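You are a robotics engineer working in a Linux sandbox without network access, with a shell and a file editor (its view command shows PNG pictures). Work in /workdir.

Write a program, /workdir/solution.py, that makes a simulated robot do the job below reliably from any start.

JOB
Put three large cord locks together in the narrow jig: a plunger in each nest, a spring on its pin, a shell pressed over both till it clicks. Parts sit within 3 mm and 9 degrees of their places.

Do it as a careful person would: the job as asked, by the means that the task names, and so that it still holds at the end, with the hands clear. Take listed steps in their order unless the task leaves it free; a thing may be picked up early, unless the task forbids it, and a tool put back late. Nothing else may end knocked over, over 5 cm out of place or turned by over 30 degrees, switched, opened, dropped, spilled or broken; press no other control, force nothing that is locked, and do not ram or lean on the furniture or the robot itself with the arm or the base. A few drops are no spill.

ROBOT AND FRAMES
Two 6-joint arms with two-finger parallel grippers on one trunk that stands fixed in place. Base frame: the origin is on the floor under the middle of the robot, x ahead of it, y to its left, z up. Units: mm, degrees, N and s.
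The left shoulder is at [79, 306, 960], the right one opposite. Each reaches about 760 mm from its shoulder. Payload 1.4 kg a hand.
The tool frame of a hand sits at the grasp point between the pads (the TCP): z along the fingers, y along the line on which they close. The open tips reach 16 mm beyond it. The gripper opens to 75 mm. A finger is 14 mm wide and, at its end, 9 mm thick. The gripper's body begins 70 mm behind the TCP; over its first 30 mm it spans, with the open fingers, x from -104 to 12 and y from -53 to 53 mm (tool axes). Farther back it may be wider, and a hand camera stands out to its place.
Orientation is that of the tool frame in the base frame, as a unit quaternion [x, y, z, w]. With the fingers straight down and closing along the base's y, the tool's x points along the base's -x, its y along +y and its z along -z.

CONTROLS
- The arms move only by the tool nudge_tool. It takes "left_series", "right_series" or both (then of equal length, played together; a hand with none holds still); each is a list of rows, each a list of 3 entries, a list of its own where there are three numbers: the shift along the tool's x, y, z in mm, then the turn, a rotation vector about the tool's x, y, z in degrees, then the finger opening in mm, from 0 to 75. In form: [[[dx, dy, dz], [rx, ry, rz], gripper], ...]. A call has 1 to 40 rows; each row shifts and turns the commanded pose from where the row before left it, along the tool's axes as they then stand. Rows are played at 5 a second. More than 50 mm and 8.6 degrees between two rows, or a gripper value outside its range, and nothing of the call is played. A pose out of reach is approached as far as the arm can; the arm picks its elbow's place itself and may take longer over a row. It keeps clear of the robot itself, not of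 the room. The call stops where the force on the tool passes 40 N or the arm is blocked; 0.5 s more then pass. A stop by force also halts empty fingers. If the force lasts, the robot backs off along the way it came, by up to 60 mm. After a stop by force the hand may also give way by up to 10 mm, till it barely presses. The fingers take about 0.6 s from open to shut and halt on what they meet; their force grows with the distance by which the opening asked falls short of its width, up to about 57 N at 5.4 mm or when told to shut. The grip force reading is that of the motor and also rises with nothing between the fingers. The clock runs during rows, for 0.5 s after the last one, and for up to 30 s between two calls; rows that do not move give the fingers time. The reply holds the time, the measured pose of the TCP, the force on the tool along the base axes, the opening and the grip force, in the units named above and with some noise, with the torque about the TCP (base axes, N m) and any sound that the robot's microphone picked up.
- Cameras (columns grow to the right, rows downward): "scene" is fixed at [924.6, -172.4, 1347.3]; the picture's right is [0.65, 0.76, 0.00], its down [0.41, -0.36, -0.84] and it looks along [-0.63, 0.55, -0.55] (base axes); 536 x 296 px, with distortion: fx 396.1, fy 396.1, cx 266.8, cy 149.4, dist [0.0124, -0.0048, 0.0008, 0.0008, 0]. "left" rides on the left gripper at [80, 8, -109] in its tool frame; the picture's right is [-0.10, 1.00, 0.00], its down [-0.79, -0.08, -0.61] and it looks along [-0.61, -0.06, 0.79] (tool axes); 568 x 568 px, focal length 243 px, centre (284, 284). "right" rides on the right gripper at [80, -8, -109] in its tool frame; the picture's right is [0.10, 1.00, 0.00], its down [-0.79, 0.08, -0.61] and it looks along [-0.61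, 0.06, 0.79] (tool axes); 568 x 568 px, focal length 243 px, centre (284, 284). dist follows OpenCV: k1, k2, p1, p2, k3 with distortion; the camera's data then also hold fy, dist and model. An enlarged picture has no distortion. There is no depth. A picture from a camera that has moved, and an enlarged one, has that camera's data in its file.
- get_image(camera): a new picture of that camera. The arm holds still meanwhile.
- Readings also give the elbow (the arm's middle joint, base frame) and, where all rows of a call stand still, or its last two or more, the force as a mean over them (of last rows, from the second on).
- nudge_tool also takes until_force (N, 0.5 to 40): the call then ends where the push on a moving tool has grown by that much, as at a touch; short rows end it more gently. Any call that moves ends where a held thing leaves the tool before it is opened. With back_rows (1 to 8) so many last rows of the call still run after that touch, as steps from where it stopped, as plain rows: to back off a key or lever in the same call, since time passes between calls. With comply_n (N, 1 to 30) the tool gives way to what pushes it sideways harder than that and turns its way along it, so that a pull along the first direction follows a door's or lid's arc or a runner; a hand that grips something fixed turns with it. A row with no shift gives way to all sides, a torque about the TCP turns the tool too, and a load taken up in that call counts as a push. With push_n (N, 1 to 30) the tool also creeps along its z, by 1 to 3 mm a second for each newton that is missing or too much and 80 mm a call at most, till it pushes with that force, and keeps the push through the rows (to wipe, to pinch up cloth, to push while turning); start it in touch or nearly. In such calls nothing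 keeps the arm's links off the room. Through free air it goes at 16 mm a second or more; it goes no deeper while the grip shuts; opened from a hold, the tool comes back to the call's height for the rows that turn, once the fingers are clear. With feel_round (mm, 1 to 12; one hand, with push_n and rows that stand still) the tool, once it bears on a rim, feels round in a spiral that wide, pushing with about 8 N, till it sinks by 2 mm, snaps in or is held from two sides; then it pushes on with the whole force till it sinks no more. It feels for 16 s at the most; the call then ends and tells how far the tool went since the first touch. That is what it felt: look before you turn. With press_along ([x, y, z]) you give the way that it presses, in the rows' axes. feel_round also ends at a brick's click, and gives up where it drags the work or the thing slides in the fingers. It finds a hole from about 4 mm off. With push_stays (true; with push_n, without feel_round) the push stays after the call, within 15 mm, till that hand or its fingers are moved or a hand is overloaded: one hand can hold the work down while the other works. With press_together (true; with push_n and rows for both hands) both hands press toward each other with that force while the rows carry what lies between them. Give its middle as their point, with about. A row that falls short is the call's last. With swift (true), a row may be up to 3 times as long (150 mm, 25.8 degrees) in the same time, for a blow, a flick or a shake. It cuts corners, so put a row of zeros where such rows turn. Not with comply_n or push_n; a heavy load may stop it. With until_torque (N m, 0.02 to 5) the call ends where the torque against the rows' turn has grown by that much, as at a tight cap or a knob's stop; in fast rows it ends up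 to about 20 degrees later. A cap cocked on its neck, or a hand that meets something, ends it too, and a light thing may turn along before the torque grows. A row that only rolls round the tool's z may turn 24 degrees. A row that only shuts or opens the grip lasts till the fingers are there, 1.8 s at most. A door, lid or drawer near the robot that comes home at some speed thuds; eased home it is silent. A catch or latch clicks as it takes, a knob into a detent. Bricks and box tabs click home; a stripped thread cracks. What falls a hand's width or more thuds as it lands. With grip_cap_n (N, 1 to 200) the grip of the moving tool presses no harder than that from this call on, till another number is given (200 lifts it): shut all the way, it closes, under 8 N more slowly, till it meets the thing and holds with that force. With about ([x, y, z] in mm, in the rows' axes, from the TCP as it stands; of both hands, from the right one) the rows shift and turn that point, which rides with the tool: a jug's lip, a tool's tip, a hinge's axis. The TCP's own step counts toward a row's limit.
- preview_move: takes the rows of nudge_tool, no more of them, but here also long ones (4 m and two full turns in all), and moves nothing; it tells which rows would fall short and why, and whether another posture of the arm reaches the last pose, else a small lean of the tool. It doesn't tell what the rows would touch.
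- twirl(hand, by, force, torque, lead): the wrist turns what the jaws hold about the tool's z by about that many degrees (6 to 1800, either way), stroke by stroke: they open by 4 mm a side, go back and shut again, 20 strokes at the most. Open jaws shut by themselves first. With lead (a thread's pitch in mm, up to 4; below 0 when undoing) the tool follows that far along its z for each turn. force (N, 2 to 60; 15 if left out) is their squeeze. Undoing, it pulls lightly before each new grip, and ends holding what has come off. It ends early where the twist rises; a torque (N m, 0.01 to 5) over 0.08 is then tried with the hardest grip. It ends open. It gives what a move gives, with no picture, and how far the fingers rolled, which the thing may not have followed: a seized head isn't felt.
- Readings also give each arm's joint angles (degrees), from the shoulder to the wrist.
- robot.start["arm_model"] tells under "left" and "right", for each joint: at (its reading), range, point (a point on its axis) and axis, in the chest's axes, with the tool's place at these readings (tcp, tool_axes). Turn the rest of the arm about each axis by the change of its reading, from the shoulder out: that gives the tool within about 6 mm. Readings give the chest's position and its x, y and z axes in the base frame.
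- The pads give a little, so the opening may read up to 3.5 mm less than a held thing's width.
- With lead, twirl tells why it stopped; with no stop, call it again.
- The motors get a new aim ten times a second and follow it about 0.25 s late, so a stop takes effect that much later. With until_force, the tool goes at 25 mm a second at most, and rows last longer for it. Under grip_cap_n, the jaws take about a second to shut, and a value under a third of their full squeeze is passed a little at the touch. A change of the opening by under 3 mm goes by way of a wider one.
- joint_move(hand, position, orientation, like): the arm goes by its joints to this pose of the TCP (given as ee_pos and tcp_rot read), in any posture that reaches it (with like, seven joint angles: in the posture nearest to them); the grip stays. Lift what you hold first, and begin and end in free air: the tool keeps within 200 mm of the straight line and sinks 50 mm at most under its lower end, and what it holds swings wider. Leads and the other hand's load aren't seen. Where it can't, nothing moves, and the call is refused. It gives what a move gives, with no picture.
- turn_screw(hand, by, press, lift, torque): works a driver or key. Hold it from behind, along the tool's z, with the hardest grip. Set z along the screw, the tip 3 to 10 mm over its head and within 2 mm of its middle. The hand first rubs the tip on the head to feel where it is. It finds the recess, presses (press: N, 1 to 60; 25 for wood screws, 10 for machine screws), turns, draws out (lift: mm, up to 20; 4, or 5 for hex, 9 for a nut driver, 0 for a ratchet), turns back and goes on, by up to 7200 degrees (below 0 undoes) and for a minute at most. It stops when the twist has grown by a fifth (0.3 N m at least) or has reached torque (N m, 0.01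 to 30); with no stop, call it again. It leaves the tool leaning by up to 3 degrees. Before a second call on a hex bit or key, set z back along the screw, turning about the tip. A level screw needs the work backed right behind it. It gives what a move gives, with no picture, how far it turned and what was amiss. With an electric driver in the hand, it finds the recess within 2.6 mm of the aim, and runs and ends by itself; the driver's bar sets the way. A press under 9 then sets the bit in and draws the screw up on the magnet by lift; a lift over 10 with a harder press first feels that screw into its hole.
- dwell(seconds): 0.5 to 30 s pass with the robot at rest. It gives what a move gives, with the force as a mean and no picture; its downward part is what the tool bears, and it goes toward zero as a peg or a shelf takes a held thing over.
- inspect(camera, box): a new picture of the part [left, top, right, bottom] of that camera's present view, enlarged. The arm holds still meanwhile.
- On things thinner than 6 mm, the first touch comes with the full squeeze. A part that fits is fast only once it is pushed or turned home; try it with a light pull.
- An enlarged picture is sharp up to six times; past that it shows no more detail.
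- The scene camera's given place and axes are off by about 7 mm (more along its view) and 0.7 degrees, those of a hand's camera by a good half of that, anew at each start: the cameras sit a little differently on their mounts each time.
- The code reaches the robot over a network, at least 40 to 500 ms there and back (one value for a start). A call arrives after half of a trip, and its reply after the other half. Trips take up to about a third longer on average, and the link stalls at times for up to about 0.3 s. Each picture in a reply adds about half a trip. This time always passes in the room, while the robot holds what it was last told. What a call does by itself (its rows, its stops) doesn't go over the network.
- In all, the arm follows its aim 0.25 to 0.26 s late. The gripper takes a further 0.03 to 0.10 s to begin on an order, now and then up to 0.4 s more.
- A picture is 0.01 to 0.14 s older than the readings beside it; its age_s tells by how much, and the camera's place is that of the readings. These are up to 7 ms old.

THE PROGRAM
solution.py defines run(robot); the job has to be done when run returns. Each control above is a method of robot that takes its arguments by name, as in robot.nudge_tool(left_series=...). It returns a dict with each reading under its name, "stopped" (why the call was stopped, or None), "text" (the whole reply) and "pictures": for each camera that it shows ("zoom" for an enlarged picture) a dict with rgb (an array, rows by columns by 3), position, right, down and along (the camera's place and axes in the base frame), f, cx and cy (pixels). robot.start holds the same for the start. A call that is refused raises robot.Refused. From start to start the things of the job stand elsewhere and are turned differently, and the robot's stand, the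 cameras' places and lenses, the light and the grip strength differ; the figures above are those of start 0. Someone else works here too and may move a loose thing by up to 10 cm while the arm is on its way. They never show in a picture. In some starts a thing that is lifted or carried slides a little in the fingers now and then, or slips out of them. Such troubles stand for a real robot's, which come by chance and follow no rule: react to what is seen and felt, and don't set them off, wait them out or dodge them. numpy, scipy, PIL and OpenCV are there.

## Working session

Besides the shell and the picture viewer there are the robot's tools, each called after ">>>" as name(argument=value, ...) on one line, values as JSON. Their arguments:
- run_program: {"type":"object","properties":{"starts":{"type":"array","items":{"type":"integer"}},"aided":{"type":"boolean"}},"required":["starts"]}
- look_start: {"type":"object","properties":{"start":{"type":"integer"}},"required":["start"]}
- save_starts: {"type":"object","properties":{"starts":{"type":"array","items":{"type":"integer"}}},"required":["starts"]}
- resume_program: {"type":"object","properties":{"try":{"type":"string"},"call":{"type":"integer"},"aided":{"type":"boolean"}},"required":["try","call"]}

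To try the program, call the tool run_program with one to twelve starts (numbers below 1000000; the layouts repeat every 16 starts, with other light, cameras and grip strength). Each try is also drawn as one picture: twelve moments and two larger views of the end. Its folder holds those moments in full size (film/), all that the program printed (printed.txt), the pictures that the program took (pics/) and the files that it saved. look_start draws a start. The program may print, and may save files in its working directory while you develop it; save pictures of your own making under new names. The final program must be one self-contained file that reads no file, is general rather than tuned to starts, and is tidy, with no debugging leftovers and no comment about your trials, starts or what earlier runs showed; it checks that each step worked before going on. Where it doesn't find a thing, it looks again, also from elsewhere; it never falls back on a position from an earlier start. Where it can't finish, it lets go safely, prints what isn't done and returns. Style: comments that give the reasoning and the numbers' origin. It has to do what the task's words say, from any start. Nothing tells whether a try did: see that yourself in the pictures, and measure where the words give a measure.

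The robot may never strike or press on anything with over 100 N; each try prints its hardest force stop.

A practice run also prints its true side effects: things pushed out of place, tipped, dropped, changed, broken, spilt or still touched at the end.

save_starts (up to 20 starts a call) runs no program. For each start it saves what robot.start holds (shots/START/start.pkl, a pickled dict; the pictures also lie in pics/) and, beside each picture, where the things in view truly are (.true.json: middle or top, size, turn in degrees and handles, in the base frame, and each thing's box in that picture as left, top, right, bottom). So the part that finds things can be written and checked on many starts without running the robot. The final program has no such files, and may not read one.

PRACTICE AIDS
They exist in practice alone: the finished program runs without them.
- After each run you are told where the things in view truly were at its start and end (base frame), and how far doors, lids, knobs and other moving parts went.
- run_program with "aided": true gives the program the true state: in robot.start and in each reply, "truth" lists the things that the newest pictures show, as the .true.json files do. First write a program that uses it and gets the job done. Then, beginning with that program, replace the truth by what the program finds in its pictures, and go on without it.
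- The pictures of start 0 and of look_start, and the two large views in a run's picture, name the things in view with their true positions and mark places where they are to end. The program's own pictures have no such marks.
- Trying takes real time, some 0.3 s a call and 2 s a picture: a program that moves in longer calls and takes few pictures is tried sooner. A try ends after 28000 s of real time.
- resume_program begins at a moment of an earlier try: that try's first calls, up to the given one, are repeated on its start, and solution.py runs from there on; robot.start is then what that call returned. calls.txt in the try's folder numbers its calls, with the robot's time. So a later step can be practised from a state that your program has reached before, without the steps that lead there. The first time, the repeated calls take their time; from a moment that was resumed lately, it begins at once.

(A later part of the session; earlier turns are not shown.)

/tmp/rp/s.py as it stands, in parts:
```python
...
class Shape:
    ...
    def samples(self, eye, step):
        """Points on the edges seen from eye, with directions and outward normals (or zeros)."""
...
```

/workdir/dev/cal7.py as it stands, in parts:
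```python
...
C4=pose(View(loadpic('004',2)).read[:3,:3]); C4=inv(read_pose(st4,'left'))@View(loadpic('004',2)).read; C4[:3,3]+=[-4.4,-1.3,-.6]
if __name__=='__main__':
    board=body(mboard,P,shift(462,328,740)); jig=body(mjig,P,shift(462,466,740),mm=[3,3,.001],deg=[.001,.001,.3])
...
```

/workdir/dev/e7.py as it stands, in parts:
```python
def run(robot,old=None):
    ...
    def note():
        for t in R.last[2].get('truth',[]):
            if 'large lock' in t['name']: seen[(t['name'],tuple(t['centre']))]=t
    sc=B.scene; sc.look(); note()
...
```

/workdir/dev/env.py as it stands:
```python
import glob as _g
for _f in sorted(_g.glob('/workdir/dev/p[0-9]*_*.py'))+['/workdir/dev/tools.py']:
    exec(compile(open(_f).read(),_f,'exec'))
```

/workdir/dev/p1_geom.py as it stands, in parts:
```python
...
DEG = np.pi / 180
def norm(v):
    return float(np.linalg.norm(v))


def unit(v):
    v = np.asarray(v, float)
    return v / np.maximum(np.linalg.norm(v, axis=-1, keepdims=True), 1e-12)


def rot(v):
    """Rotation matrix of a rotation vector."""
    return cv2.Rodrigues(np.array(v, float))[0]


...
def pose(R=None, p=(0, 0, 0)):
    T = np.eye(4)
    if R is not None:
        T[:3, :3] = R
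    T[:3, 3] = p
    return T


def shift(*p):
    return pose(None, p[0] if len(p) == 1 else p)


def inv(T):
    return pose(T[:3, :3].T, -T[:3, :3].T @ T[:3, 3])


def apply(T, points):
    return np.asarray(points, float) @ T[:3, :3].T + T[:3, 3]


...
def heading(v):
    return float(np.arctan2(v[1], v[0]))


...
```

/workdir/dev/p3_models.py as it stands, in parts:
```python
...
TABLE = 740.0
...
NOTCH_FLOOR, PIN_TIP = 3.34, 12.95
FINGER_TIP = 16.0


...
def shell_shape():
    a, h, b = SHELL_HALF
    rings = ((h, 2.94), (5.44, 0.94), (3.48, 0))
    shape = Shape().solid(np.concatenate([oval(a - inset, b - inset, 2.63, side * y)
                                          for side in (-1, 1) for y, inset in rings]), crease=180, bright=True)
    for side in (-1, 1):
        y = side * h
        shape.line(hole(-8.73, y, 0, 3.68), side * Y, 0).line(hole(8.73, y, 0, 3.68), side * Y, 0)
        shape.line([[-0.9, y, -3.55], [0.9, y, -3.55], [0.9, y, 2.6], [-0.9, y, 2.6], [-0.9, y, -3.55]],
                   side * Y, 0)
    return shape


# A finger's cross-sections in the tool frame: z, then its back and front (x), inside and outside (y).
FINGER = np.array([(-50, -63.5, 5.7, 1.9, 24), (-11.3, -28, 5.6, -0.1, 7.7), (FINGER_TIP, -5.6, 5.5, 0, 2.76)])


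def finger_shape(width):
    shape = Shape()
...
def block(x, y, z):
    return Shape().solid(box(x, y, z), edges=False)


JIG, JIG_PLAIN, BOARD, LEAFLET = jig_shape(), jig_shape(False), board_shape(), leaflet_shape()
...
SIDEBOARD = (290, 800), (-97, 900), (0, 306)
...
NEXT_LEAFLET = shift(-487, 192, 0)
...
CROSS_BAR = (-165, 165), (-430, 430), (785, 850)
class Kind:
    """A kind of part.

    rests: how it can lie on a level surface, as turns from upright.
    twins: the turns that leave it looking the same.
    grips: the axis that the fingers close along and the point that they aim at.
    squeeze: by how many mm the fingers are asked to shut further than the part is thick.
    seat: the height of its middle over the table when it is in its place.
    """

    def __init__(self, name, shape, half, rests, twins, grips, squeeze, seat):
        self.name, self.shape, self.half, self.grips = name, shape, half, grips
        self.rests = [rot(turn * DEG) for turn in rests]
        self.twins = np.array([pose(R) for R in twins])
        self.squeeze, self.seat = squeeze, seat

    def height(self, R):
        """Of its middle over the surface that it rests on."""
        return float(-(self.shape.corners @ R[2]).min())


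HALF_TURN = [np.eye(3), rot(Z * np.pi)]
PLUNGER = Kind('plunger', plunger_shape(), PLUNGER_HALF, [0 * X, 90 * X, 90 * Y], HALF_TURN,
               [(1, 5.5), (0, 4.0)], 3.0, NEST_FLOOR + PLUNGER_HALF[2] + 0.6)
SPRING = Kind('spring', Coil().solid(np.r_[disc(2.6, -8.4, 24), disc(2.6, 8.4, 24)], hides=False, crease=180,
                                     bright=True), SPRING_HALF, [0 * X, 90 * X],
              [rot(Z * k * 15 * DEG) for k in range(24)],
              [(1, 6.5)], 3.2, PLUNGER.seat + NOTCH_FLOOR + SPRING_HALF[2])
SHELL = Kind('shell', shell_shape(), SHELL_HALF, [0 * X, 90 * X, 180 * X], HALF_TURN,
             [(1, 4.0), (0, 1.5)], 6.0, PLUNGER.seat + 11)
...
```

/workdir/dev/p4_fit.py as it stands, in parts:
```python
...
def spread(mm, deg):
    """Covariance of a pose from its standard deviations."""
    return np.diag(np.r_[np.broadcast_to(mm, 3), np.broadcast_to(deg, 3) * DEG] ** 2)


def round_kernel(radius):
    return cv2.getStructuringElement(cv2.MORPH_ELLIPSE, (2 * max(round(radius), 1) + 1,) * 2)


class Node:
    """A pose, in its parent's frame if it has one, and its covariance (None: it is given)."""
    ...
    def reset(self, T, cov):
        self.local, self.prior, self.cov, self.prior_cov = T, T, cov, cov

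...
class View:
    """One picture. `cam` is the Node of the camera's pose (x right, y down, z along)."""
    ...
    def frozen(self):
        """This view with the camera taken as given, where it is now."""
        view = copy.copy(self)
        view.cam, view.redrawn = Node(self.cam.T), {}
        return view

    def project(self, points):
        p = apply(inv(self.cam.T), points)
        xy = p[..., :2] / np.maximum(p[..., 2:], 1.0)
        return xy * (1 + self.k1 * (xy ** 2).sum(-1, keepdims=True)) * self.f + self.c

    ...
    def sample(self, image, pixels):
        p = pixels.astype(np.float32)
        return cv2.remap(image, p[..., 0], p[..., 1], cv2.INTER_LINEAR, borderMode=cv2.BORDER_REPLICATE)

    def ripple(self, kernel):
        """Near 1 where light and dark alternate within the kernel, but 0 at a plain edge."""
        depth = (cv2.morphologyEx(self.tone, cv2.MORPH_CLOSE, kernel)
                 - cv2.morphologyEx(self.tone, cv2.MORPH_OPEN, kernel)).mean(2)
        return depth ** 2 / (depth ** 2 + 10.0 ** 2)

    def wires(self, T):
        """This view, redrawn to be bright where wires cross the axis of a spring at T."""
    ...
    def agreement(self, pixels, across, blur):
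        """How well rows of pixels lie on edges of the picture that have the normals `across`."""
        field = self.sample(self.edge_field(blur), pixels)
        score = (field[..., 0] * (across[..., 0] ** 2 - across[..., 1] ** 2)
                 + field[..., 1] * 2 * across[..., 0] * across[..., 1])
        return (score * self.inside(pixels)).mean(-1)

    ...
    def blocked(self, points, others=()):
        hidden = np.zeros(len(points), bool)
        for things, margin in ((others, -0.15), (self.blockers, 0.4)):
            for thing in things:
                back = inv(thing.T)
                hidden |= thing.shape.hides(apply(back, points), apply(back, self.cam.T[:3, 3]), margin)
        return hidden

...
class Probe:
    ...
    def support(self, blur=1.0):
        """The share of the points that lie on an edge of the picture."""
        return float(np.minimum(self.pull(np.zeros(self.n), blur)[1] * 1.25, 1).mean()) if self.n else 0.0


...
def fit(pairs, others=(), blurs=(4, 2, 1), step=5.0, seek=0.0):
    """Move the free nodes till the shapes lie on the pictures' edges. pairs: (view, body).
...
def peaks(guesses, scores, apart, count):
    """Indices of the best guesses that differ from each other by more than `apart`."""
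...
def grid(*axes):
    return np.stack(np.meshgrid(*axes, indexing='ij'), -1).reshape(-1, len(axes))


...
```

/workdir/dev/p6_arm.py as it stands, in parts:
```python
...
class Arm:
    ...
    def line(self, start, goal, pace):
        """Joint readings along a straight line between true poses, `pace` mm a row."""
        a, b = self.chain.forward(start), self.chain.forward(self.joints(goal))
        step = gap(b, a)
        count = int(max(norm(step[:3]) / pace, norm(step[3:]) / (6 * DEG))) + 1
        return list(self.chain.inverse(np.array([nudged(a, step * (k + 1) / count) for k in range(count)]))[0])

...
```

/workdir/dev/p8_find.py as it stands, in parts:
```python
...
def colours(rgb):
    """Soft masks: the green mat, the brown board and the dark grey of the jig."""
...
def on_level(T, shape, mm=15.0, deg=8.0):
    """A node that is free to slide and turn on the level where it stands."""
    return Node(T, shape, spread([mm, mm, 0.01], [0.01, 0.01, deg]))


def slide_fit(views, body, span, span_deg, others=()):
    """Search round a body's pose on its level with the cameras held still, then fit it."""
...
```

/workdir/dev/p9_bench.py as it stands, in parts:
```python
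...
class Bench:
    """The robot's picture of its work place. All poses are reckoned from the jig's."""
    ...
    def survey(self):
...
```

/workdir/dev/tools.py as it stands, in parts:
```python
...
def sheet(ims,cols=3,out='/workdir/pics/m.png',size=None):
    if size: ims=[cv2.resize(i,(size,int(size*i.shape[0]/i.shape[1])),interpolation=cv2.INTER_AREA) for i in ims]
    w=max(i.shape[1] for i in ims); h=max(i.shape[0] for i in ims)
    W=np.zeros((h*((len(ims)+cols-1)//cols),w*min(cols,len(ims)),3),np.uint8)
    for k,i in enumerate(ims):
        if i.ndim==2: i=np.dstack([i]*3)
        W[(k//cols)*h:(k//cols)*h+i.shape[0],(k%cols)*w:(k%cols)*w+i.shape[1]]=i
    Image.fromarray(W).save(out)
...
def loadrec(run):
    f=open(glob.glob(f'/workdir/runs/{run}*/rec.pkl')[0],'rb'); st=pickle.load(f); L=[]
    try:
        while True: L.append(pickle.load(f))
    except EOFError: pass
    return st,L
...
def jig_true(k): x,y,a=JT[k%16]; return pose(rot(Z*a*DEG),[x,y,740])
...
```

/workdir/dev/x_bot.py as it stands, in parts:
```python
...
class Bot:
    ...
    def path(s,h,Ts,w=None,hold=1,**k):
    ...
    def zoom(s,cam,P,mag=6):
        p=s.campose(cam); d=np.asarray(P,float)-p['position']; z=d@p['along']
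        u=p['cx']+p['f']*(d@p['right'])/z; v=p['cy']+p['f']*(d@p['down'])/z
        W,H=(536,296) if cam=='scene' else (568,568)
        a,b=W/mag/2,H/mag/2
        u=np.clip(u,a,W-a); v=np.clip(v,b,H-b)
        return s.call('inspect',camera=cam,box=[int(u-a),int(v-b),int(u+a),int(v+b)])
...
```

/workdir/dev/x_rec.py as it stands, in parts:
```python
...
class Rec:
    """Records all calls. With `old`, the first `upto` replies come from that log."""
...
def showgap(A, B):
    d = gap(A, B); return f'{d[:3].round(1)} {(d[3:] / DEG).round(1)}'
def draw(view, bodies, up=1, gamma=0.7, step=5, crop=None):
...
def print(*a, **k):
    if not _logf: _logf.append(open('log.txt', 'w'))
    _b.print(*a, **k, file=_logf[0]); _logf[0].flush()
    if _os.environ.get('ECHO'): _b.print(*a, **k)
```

```bash
cd /workdir/dev; cat > t30.py <<'E'
from env import *
st,L=loadrec('012_start0')
ims=[list(r['pictures'].values())[0]['rgb'] for n,k,r in L if r.get('pictures')]
print(len(ims),[i.shape for i in ims])
sheet([ims[i] for i in (12,13,14,15)],2)
E
python t30.py; ls /workdir/runs/011_start1 /workdir/runs/012_start0/pics
```

```text
26 [(568, 568, 3), (568, 568, 3), (296, 536, 3), (294, 536, 3), (294, 536, 3), (294, 536, 3), (296, 536, 3), (294, 536, 3), (294, 536, 3), (294, 536, 3), (294, 536, 3), (294, 536, 3), (294, 536, 3), (568, 568, 3), (568, 568, 3), (568, 568, 3), (568, 568, 3), (294, 536, 3), (294, 536, 3), (294, 536, 3), (294, 536, 3), (294, 536, 3), (294, 536, 3), (294, 536, 3), (294, 536, 3), (294, 536, 3)]
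/workdir/runs/011_start1:
calls.txt
film
film.png
pics
printed.txt
rec.pkl
solution.py

/workdir/runs/012_start0/pics:
000_left.json
000_left.png
000_right.json
000_right.png
000_scene.json
000_scene.png
002_zoom.json
002_zoom.png
006_zoom.json
006_zoom.png
008_scene.json
008_scene.png
009_zoom.json
009_zoom.png
010_zoom.json
010_zoom.png
012_zoom.json
012_zoom.png
013_scene.json
013_scene.png
014_zoom.json
014_zoom.png
015_zoom.json
015_zoom.png
016_zoom.json
016_zoom.png
017_zoom.json
017_zoom.png
018_zoom.json
018_zoom.png
019_zoom.json
019_zoom.png
022_left.json
022_left.png
023_zoom.json
023_zoom.png
025_left.json
025_left.png
026_zoom.json
026_zoom.png
031_zoom.json
031_zoom.png
032_zoom.json
032_zoom.png
033_zoom.json
033_zoom.png
034_zoom.json
034_zoom.png
035_zoom.json
035_zoom.png
036_zoom.json
036_zoom.png
037_zoom.json
037_zoom.png
038_zoom.json
038_zoom.png
039_zoom.json
039_zoom.png
```

View /workdir/pics/m.png

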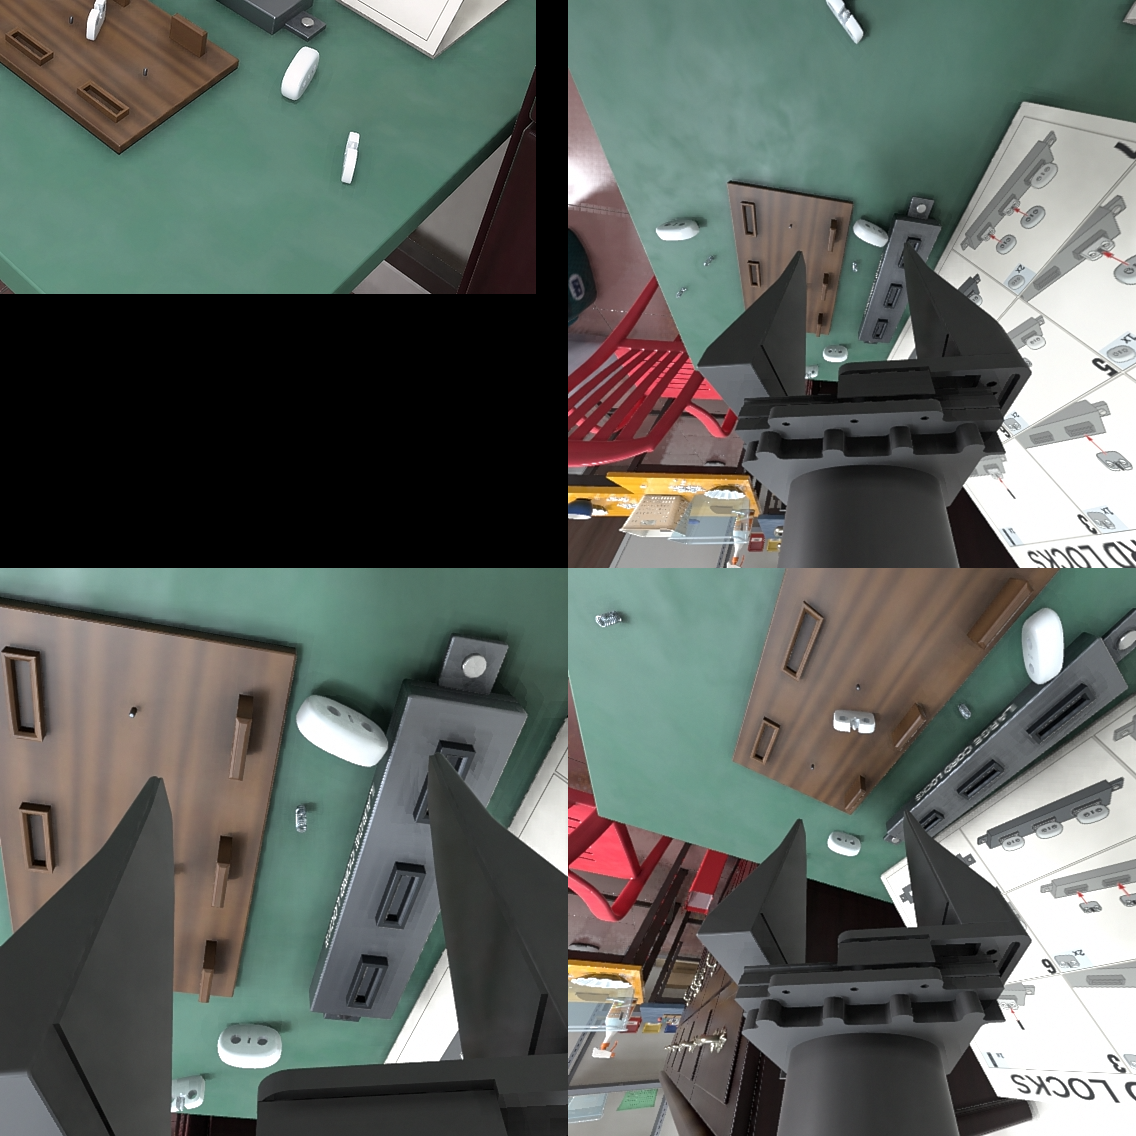

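```bash
cd /workdir; ls runs/002_start0/pics | head -40; cd dev; cat > t30.py <<'E'
from env import *
import glob
ims=[np.array(Image.open(f).convert('RGB')) for f in sorted(glob.glob('/workdir/runs/002_start0/pics/*zoom.png'))]
sheet(ims[:12],3,size=520)
E
python t30.py
```

```text
000_left.json
000_left.png
000_right.json
000_right.png
000_scene.json
000_scene.png
001_zoom.json
001_zoom.png
002_zoom.json
002_zoom.png
003_zoom.json
003_zoom.png
004_zoom.json
004_zoom.png
005_zoom.json
005_zoom.png
006_zoom.json
006_zoom.png
007_zoom.json
007_zoom.png
008_zoom.json
008_zoom.png
009_zoom.json
009_zoom.png
010_zoom.json
010_zoom.png
```

View /workdir/pics/m.png

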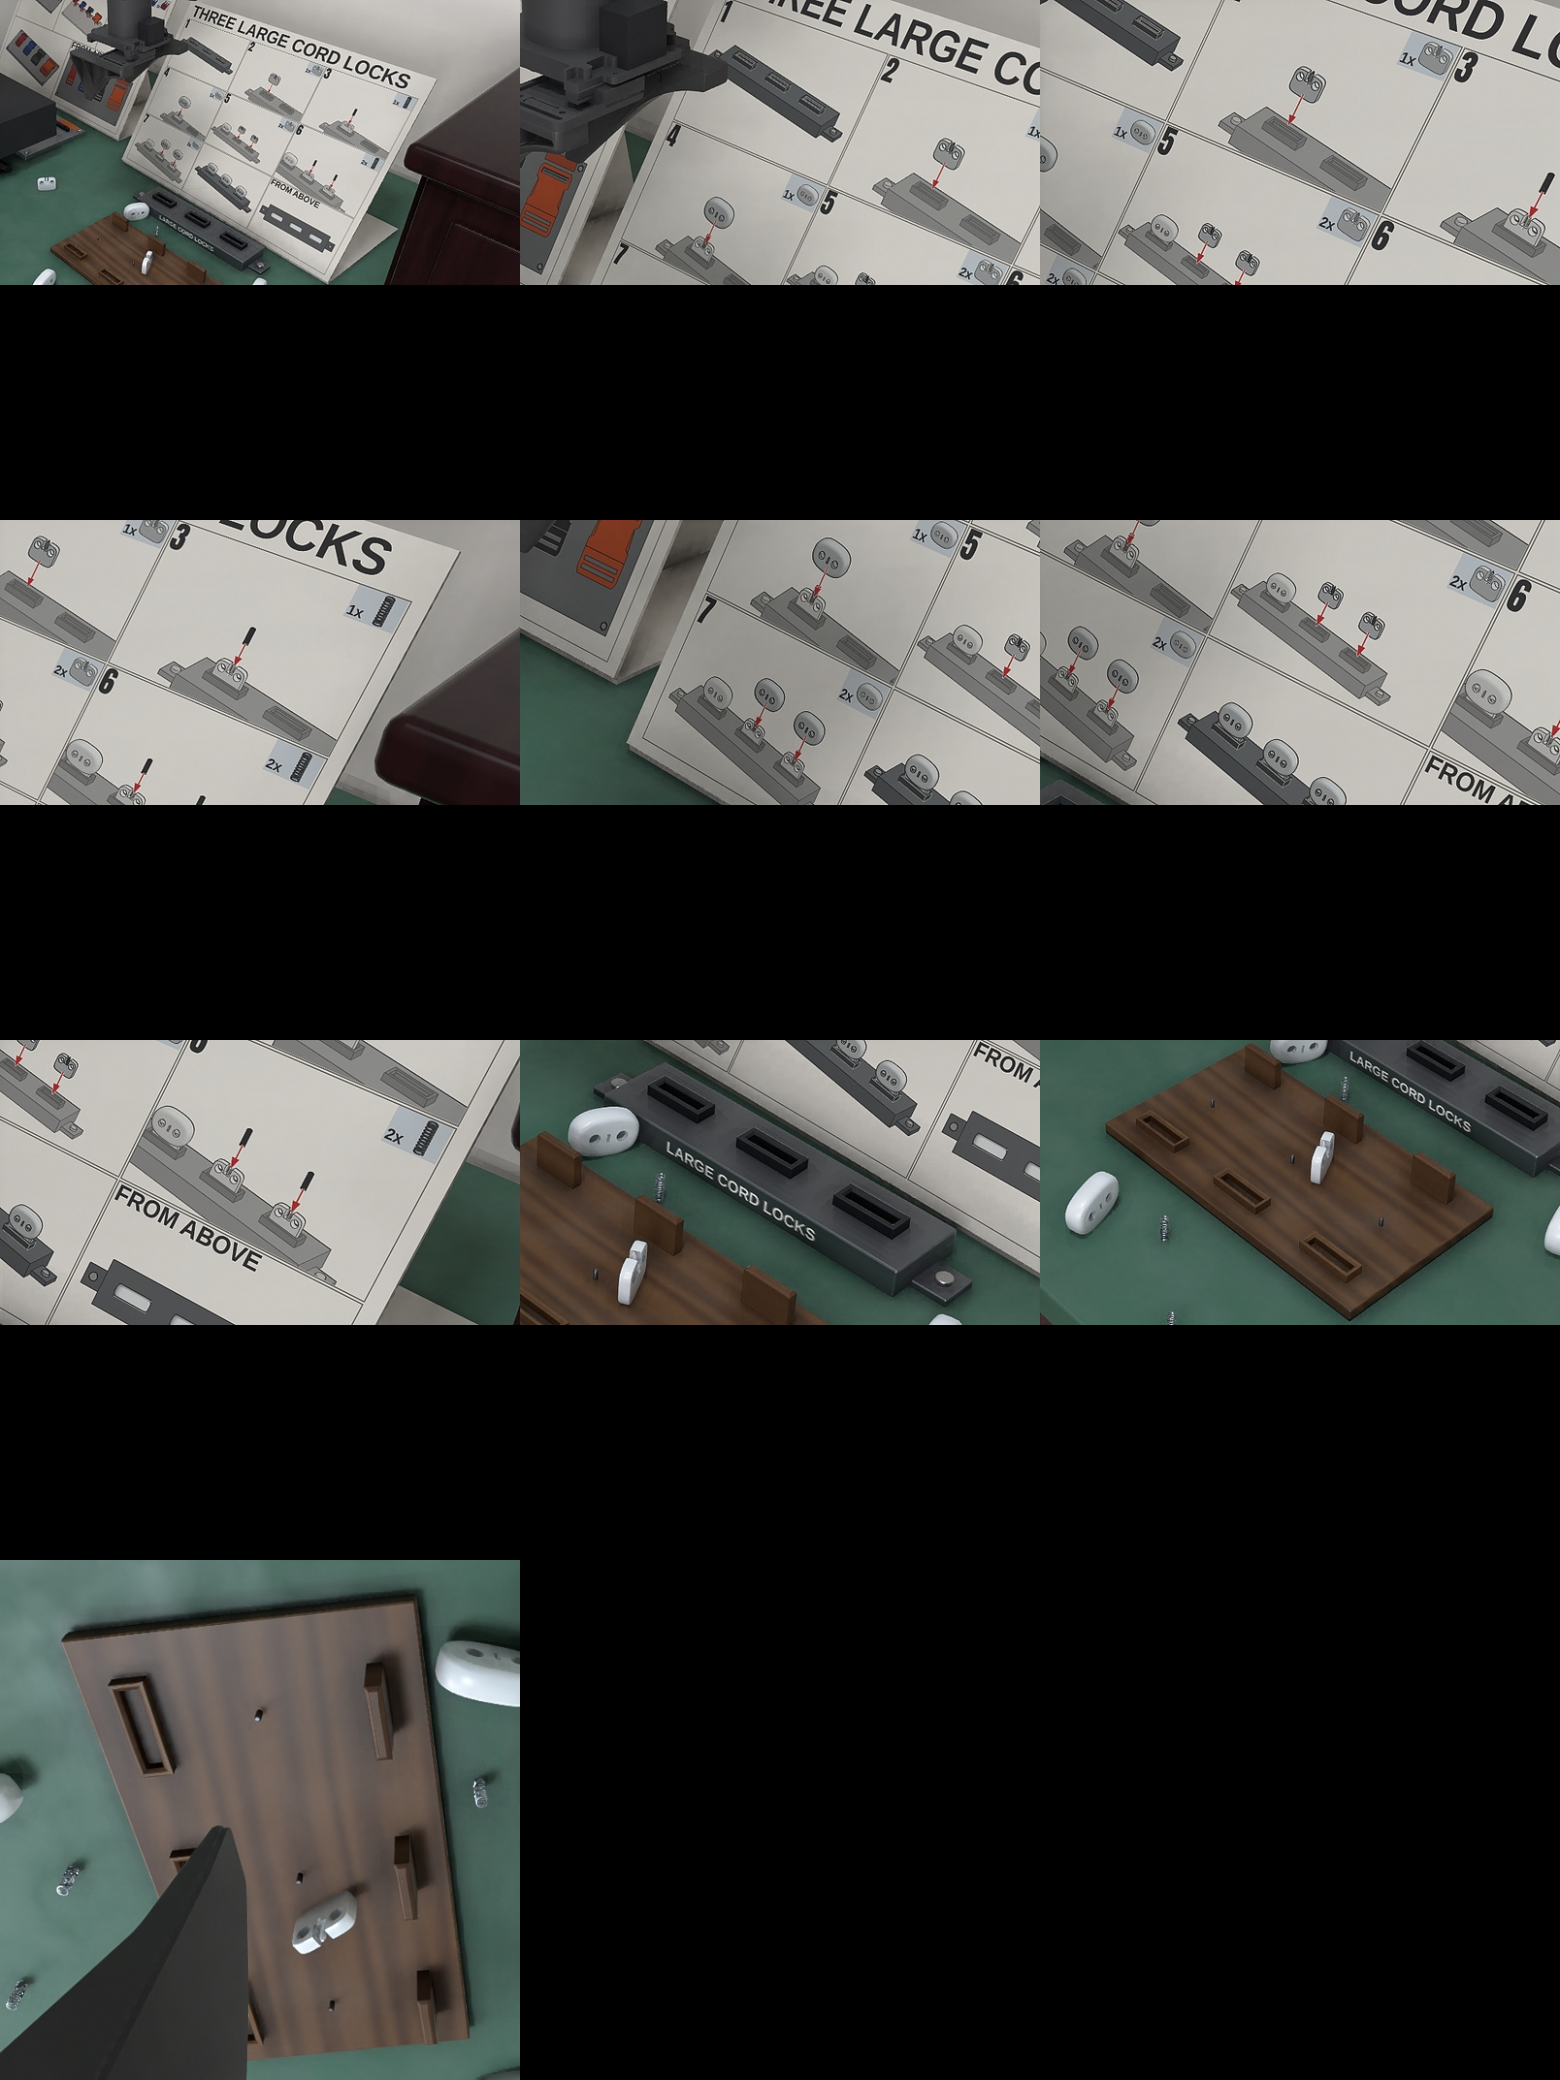

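```bash
cd /workdir/dev; cat > t31.py <<'E'
from env import *
RUN={k:('011' if k in(1,7) else '013' if k>13 else '012')+f'_start{k}' for k in range(16)}
def lr(k):
    f=open(f'/workdir/runs/{RUN[k]}/rec.pkl','rb'); st=pickle.load(f); L=[]
    try:
        while True: L.append(pickle.load(f))
    except EOFError: pass
    return st,L
if __name__=='__main__':
  TR={}; ims=[]; sp=[]
  for k in range(16):
    st,L=lr(k); seen={}
    for n,kw,r in L[10:]:
        for t in r.get('truth',[]):
            if 'large lock' in t['name']: seen[(t['name'],tuple(t['centre']))]=t
    TR[k]=list(seen.values()); print(k,len(seen))
    zs=[View(r['pictures']['zoom']) for n,kw,r in L[-len(seen):] if n=='inspect']
    for t in TR[k]:
        if t['tilt']>20 or 'spring' in t['name']:
            v=min(zs,key=lambda v:norm(v.project(np.array(t['centre']))-v.size/2)); c=v.project(np.array(t['centre'])); r=75 if t['tilt']>20 else 50
            im=cv2.getRectSubPix(v.rgb,(2*r,2*r),tuple(map(float,c))); im=cv2.resize(im,None,fx=2 if r==75 else 1.2,fy=2 if r==75 else 1.2,interpolation=cv2.INTER_CUBIC)
            cv2.putText(im,f"{k} {t['name'][11:14]} {t['yaw']}" if r==75 else str(k),(2,12),0,.45,(255,255,0)); (ims if r==75 else sp).append(im)
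  pickle.dump(TR,open('truth.pkl','wb')); sheet(ims,5); sheet(sp,12,'/workdir/pics/m2.png')
E
python t31.py | tr '\n' ';'
```

```text
0 9;1 9;2 9;3 9;4 9;5 9;6 9;7 9;8 9;9 9;10 9;11 9;12 9;13 9;14 9;15 9;
```

View /workdir/pics/m.png

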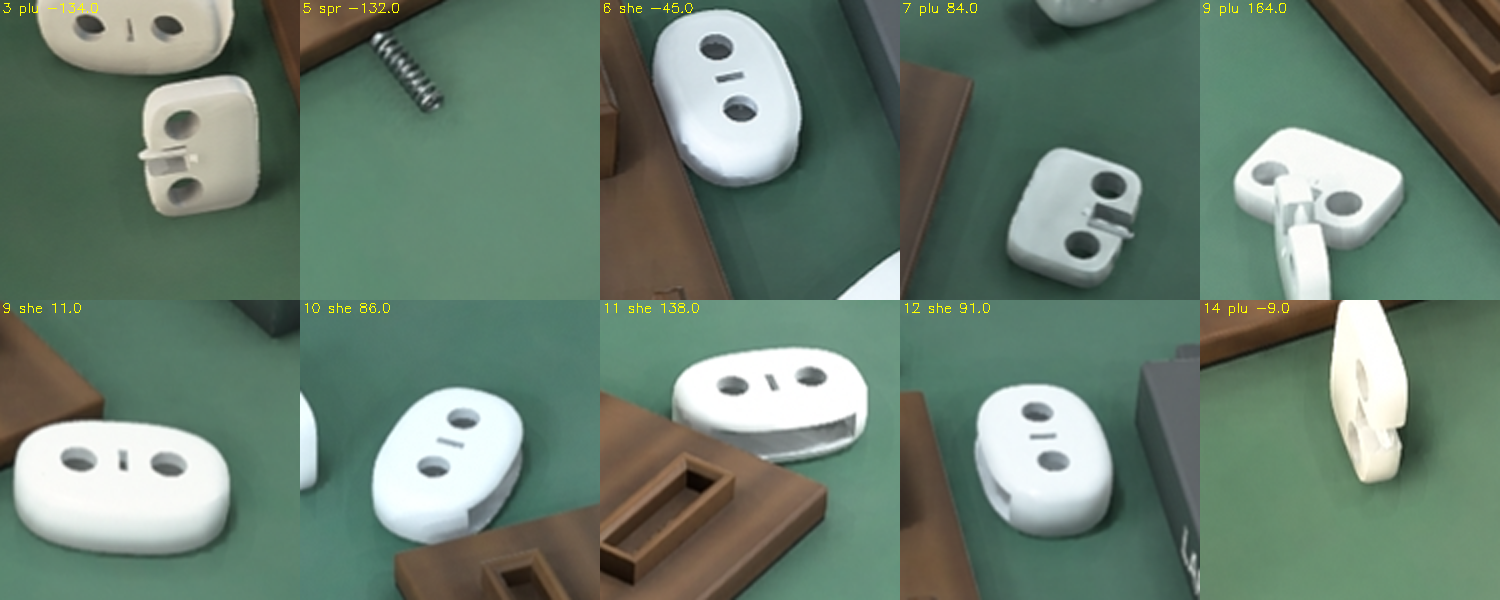

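View /workdir/pics/m2.png

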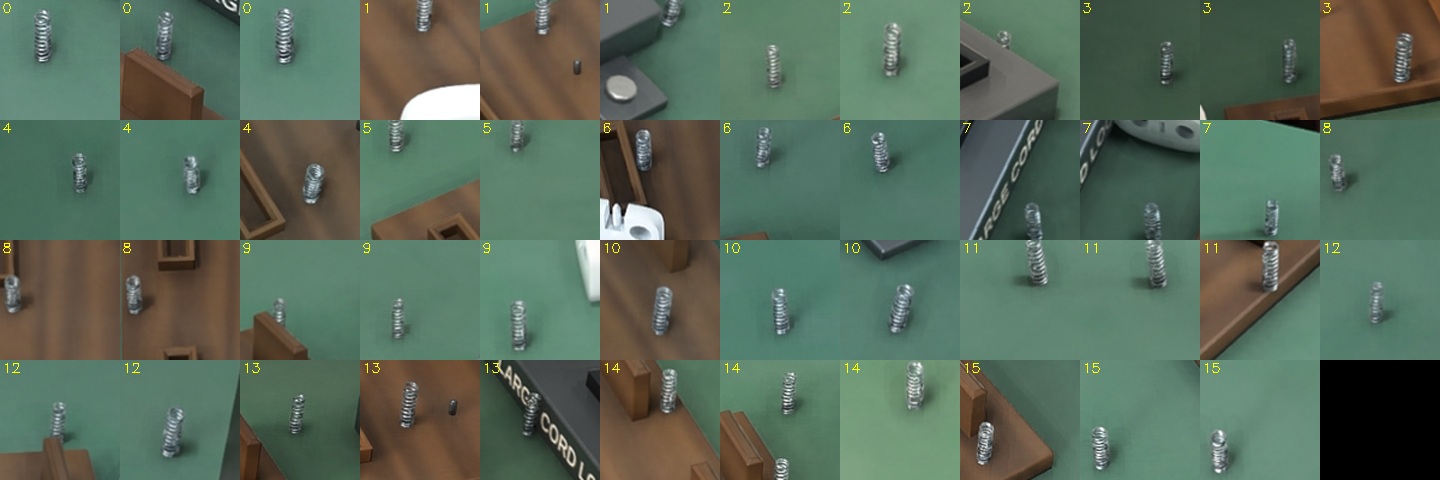

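```bash
cd /workdir/dev; mkdir -p old3; cp p*.py old3/; python - <<'E'
import re
s=open('p3_models.py').read()
s=s.replace('''                   side * Y, 0)
    return shape


# A finger''','''                   side * Y, 0)
    # The mouth follows the rounded underside.
    x = np.linspace(-MOUTH[0], MOUTH[0], 9)
    lip = np.c_[x, np.full(9, MOUTH[1]), -b * (1 - np.abs(x / a) ** 2.63) ** (1 / 2.63)]
    rim = np.r_[lip, lip[::-1] * [1, -1, 1], lip[:1]]
    for ends in zip(rim, rim[1:]):
        shape.line(ends, np.mean(ends, 0) * [0.035, 0.04, 0] - Z, 0)
    return shape


# A finger''')
s=s.replace("FINGER_TIP = 16.0\n","MOUTH = 15.8, 3.5\nFINGER_TIP = 16.0\n")
s=s.replace('''    rests: how it can lie on a level surface, as turns from upright.
''','''    rests: how it can lie on a level surface: the turn from upright, and the yaws that differ.
''')
s=s.replace("self.rests = [rot(turn * DEG) for turn in rests]","self.rests = [(rot(turn * DEG), span * DEG) for turn, span in rests]")
s=s.replace("[0 * X, 90 * X, 90 * Y], HALF_TURN,","[(0 * X, 180), (90 * X, 360), (90 * Y, 360)], HALF_TURN,")
s=s.replace("SPRING_HALF, [0 * X, 90 * X],","SPRING_HALF, [(0 * X, 1), (90 * X, 180)],")
s=s.replace("[0 * X, 90 * X, 180 * X], HALF_TURN,","[(0 * X, 180), (90 * X, 360), (180 * X, 180)], HALF_TURN,")
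open('p3_models.py','w').write(s)
E
cat > t32.py <<'E'
from t31 import *
exec(open('x_rec.py').read().split("np.set_printoptions")[0].split("def showgap")[0])
def bench(k):
    R=Rec(None,f'/workdir/runs/{RUN[k]}/rec.pkl'); B=Bench(R); B.survey()
    for n in(B.scene.node,B.board): n.reset(n.local,None)
    return B,R
if __name__=='__main__':
  out={}
  for k in range(16):
    B,R=bench(k); out[k]=dict(jig=B.jig.T,board=B.board.T,cam=B.scene.node.T,n=R.n,mounts=[a.camera.node.local for a in B.arms],q=[a.q for a in B.arms])
  pickle.dump(out,open('bench.pkl','wb'))
E
time python t32.py | tail -3; python - <<'E'
import sys; sys.path.insert(0,'/workdir/dev')
from t31 import *
for k in range(16):
    st,L=lr(k); J=jig_true(k)
    ts={tuple(t['centre']):t for n,kw,r in L for t in r.get('truth',[]) if t['name']=='leaflet'}
    print(k,[(apply(inv(J),t['centre']).round().tolist(),t['yaw']-round(heading(J[:,0])/DEG)) for t in ts.values()])
E
```

```text
anchor [0.94, 0.92, 0.95, 0.95] [213, 503, 496, 92]
[1.03, 1.93]
anchor [0.92, 0.97, 0.95, 0.98] [203, 559, 514, 86]
0 [([-7.0, 142.0, 133.0], -2.0), ([-487.0, 193.0, 133.0], 0.0)]
1 [([-487.0, 192.0, 133.0], 0.0), ([12.0, 210.0, 133.0], -15.0)]
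2 [([-487.0, 192.0, 133.0], 0.0), ([-6.0, 217.0, 133.0], -11.0)]
3 [([-20.0, 156.0, 133.0], 19.0), ([-487.0, 192.0, 133.0], 0.0)]
4 [([-486.0, 192.0, 133.0], 0.0), ([12.0, 207.0, 133.0], -13.0)]
5 [([-487.0, 192.0, 133.0], 0.0), ([-29.0, 211.0, 133.0], 1.0)]
6 [([-487.0, 192.0, 133.0], 0.0), ([8.0, 141.0, 133.0], 5.0)]
7 [([-6.0, 185.0, 133.0], -3.0)]
8 [([-18.0, 199.0, 133.0], 14.0), ([-487.0, 192.0, 133.0], 0.0)]
9 [([-486.0, 192.0, 133.0], 0.0), ([-26.0, 226.0, 133.0], -6.0)]
10 [([8.0, 132.0, 133.0], -2.0), ([-487.0, 192.0, 133.0], 0.0)]
11 [([-16.0, 175.0, 133.0], 11.0), ([-487.0, 193.0, 133.0], 0.0)]
12 [([8.0, 229.0, 133.0], 7.0)]
13 [([-11.0, 230.0, 133.0], -6.0), ([-487.0, 193.0, 133.0], 0.0)]
14 [([-39.0, 155.0, 133.0], -5.0), ([-487.0, 193.0, 133.0], 0.0)]
15 [([-488.0, 192.0, 133.0], 0.0), ([22.0, 166.0, 133.0], 6.0)]
real	1m23.660s
user	1m35.696s
sys	0m6.137s
```

```bash
cd /workdir/dev; cat >> p8_find.py <<'E'
def find_leaflet(view, jig):
    """The leaflet stands somewhere behind the jig, facing it."""
    found = []
    for x, y in grid([-30, 30], [140, 200, 260]):
        leaflet = on_level(jig @ shift(x, y, 0), LEAFLET, 30, 15)
        found.append((slide_fit([view], leaflet, 36, 24), leaflet))
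    return max(found, key=lambda f: f[0])


# ----------------------------------------------------------------------------
# Finding the parts.
# ----------------------------------------------------------------------------
class Part(Node):
    def __init__(self, kind, T, cov, parent=None):
        super().__init__(T, kind.shape, cov, parent)
        self.kind = kind


def lying_spread(kind, R, mm, deg):
    """How a resting part may differ from a guess: only an upright shell can rock, in its own plane."""
    cov = spread([mm, mm, 0.3], [0.5, 0.5, deg])
    if kind is SHELL and abs(R[2, 1]) < 0.5:
        cov[3:, 3:] += np.outer(R[:, 1], R[:, 1]) * (6 * DEG) ** 2
    return cov


def whiteness(view):
    """Soft mask of white plastic. The mat is low in red and the board in blue."""
    if 'white' not in view.fields:
        level = cv2.GaussianBlur(view.rgb[..., ::2].min(2).astype(np.float32), (0, 0), 1)
        mat = colours(view.rgb)[0] > 0.5
        usual = np.median(level[mat]) if mat.mean() > 0.03 else 70
        view.fields['white'] = np.clip((level - 1.15 * usual - 15) / 30, 0, 1)
    return view.fields['white']


def coverage(view, part, mask, others):
    """The mean of a mask over the part's visible bulk, and in a band round its outline."""
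    points = apply(part.T, part.shape.corners[:, None] * np.array([0.45, 0.8])[:, None]).reshape(-1, 3)
    points = points[view.inside(view.project(points)) & ~view.blocked(points, others)]
    if len(points) < 12:
        return 0.0, 0.0
    hull = cv2.convexHull(view.project(apply(part.T, part.shape.corners)).astype(np.float32))[:, 0]
    band = hull + unit(hull - hull.mean(0)) * 3 * view.scale(part.T[:3, 3])
    return tuple(float(view.sample(mask, p[None]).mean()) for p in (view.project(points), band))


def judge(view, part, others):
    """How well a view bears a part out: as a share, and as mm of edge seen beyond what chance gives."""
    probe = part.shape.probe(view, part, others, 4, 3.0)
    if probe.n < 0.25 * probe.whole or probe.n < 12:
        return 0.0, 0.0
    if part.kind is SPRING:
        inside, around = coverage(view, part, probe.view.tone[..., 0] / 100, others)
        share = probe.support(1.5) * np.clip((inside - around) / 0.5, 0, 1)
    else:
        share = probe.support() * min(coverage(view, part, whiteness(view), others)[0] / 0.5, 1)
    return share, (share - 0.55) * probe.n * max(3.0 / view.scale(part.T[:3, 3]), 0.25)


def identify(view, pixel, kinds, levels, others):
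    """The part of these kinds that best explains the picture round a pixel, or None.

    levels(point) gives the heights of the surfaces that a part may stand on near a point.
    """
    eye, spot = view.cam.T[:3, 3], view.on_level(pixel, TABLE + 12)
    scale, guesses = view.scale(spot), []
    for kind in kinds:
        reach = 0.8 * kind.half.max() * scale
        step = max(reach / 14, 1.5)
        shifts = grid(*[np.arange(-reach, reach, step)] * 2)
        for rest, span in kind.rests:
            rows = []
            for yaw in np.arange(0, span, 12 * DEG):
                T = pose(rot(Z * yaw) @ rest, spot)
                points, directions, _ = kind.shape.samples(apply(inv(T), eye), kind.half.max() / 6)
                points = apply(T, points)
                uv = view.project(points)
                across = unit(view.project(points + directions @ T[:3, :3].T) - uv)[:, ::-1] * [1, -1]
                seen = view.wires(T) if kind is SPRING else view
                scores = seen.agreement(uv + shifts[:, None], across, max(round(0.7 * step), 1))
                rows.append((scores.max(), yaw, pixel + shifts[scores.argmax()]))
            scores, yaws, _ = zip(*rows)
            for k in peaks(np.array(yaws)[:, None], np.array(scores), 30 * DEG, 4 if span > 4 else 2):
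                guesses.append((scores[k], kind, rot(Z * yaws[k]) @ rest, rows[k][2]))
    best, most = None, 0.0
    for score, kind, R, middle in guesses:
        if score < 0.6 * max(g[0] for g in guesses if g[1] is kind):
            continue
        for level in levels(spot):
            T = pose(R, view.on_level(middle, level + kind.height(R)))
            if level not in levels(T[:3, 3], 3):
                continue
            part = Part(kind, T, lying_spread(kind, R, 3, 10))
            fit([(view, part)], others, np.array([1.2, 0.7, 0.4]) * max(scale, 2.5), 3.0)
            share, evidence = judge(view, part, others)
            if share > 0.62 and evidence > most:
                best, most = part, evidence
                part.share = share
    return best


def find_parts(view, kinds, allowed, levels, known, furniture):
    """The parts in a view beside the known ones. allowed(points) tells where they may be."""
    view, found = view.frozen(), []
    scale = view.scale(view.on_level(view.size / 2, TABLE))
    white = cv2.morphologyEx(whiteness(view), cv2.MORPH_OPEN, round_kernel(2 * scale))
    wiry = view.ripple(round_kernel(0.9 * scale)) * (1 - cv2.dilate(white, round_kernel(1.5 * scale)))
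    for mask, size, group in ((white, 4, [k for k in kinds if k is not SPRING]),
                              (wiry, 2, [k for k in kinds if k is SPRING])):
        if not group:
            continue
        mask = cv2.GaussianBlur(mask, (0, 0), size * scale)
        pixels = np.argwhere(mask[::3, ::3] > 0.3)[:, ::-1] * 3.0
        spots = view.on_level(pixels, TABLE + 12)
        keep = allowed(spots)
        keep[keep] = ~view.blocked(spots[keep])
        pixels, spots = pixels[keep], spots[keep]
        strength = mask[pixels[:, 1].astype(int), pixels[:, 0].astype(int)]
        open_ = np.ones(len(pixels), bool)

        def explain(part):
            hull = cv2.convexHull(view.project(apply(part.T, part.shape.corners)).astype(np.float32))
            open_[open_] = [cv2.pointPolygonTest(hull, p, True) < -2.5 * scale for p in pixels[open_].tolist()]

        for part in (*known, *found):
            explain(part)
        for _ in range(25):
            if not open_.any():
                break
            pixel = pixels[np.where(open_, strength, 0).argmax()]
            part = identify(view, pixel, group, levels, [*furniture, *known, *found])
            open_ &= np.linalg.norm(pixels - pixel, axis=1) > 3.5 * size * scale
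            if part and all(norm(part.T[:3, 3] - p.T[:3, 3]) > 7 for p in (*known, *found)):
                found.append(part)
                explain(part)
            elif DEBUG: DEBUG.append(pixel)
    return found

DEBUG = []

E
cat > t33.py <<'E'
from t31 import *
import time
BN=pickle.load(open('bench.pkl','rb')); TR=pickle.load(open('truth.pkl','rb'))
def setup(k):
    st,L=lr(k); b=BN[k]; cam=Node(b['cam']); J=b['jig']
    blockers=[Node(np.eye(4),block(*CROSS_BAR)),Node(J,block(*SIDEBOARD)),Node(J@NEXT_LEAFLET,LEAFLET)]
    return st,L,b,cam,J,blockers
if __name__=='__main__':
  ims=[]
  for k in range(16):
    st,L,b,cam,J,bl=setup(k)
    v=View([r for n,kw,r in L[b['n']:] if n=='get_image'][0]['pictures']['scene'],cam,bl)
    t0=time.time(); s,lf=find_leaflet(v,J)
    tt=[t for n,kw,r in L for t in r.get('truth',[]) if t['name']=='leaflet' and apply(inv(jig_true(k)),t['centre'])[0]>-300][0]
    T=J@inv(jig_true(k))@pose(rot(Z*tt['yaw']*DEG),[*tt['centre'][:2],740]); BN[k]['leaflet']=T
    print(k,round(s,2),showgap(lf.T,T),round(time.time()-t0,1)); ims.append(draw(v,[lf]))
  pickle.dump(BN,open('bench.pkl','wb'))
  sheet(ims,4,size=400)
E
python t33.py
```

```text
0 1.0 [-1.4  3.5  0. ] [0.   0.   0.85] 2.2
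1 0.96 [2.4 5.2 0. ] [ 0.   -0.    0.84] 2.0
2 0.93 [ 2.3  5.1 -0. ] [-0.    0.    0.22] 1.9
3 0.95 [ 1.6  6.6 -0. ] [0.   0.   0.93] 2.6
4 0.98 [2.8 4.5 0. ] [0.   0.   0.37] 2.9
5 0.99 [2.8 5.  0. ] [0.   0.   0.64] 2.4
6 1.0 [ 2.   2.6 -0. ] [0.   0.   0.53] 2.7
7 0.99 [ 3.7 -0.9 -0. ] [-0.    0.   -1.32] 2.7
8 0.99 [ 3.6  3.5 -0. ] [0.   0.   0.15] 2.4
9 0.96 [1.7 5.6 0. ] [-0.    0.    0.13] 1.9
10 0.99 [1.  4.7 0. ] [0.  0.  0.3] 1.9
11 0.69 [7.4 4.8 0. ] [ 0.    0.   -0.12] 2.1
12 0.97 [-5.1  5.3  0. ] [-0.   -0.   -2.42] 3.2
13 0.99 [-4.8  5.7  0. ] [-0.    0.    0.14] 2.8
14 0.99 [-2.6  4.6  0. ] [0.   0.   0.67] 3.4
15 0.99 [1.2 4.2 0. ] [0. 0. 0.] 2.7
```

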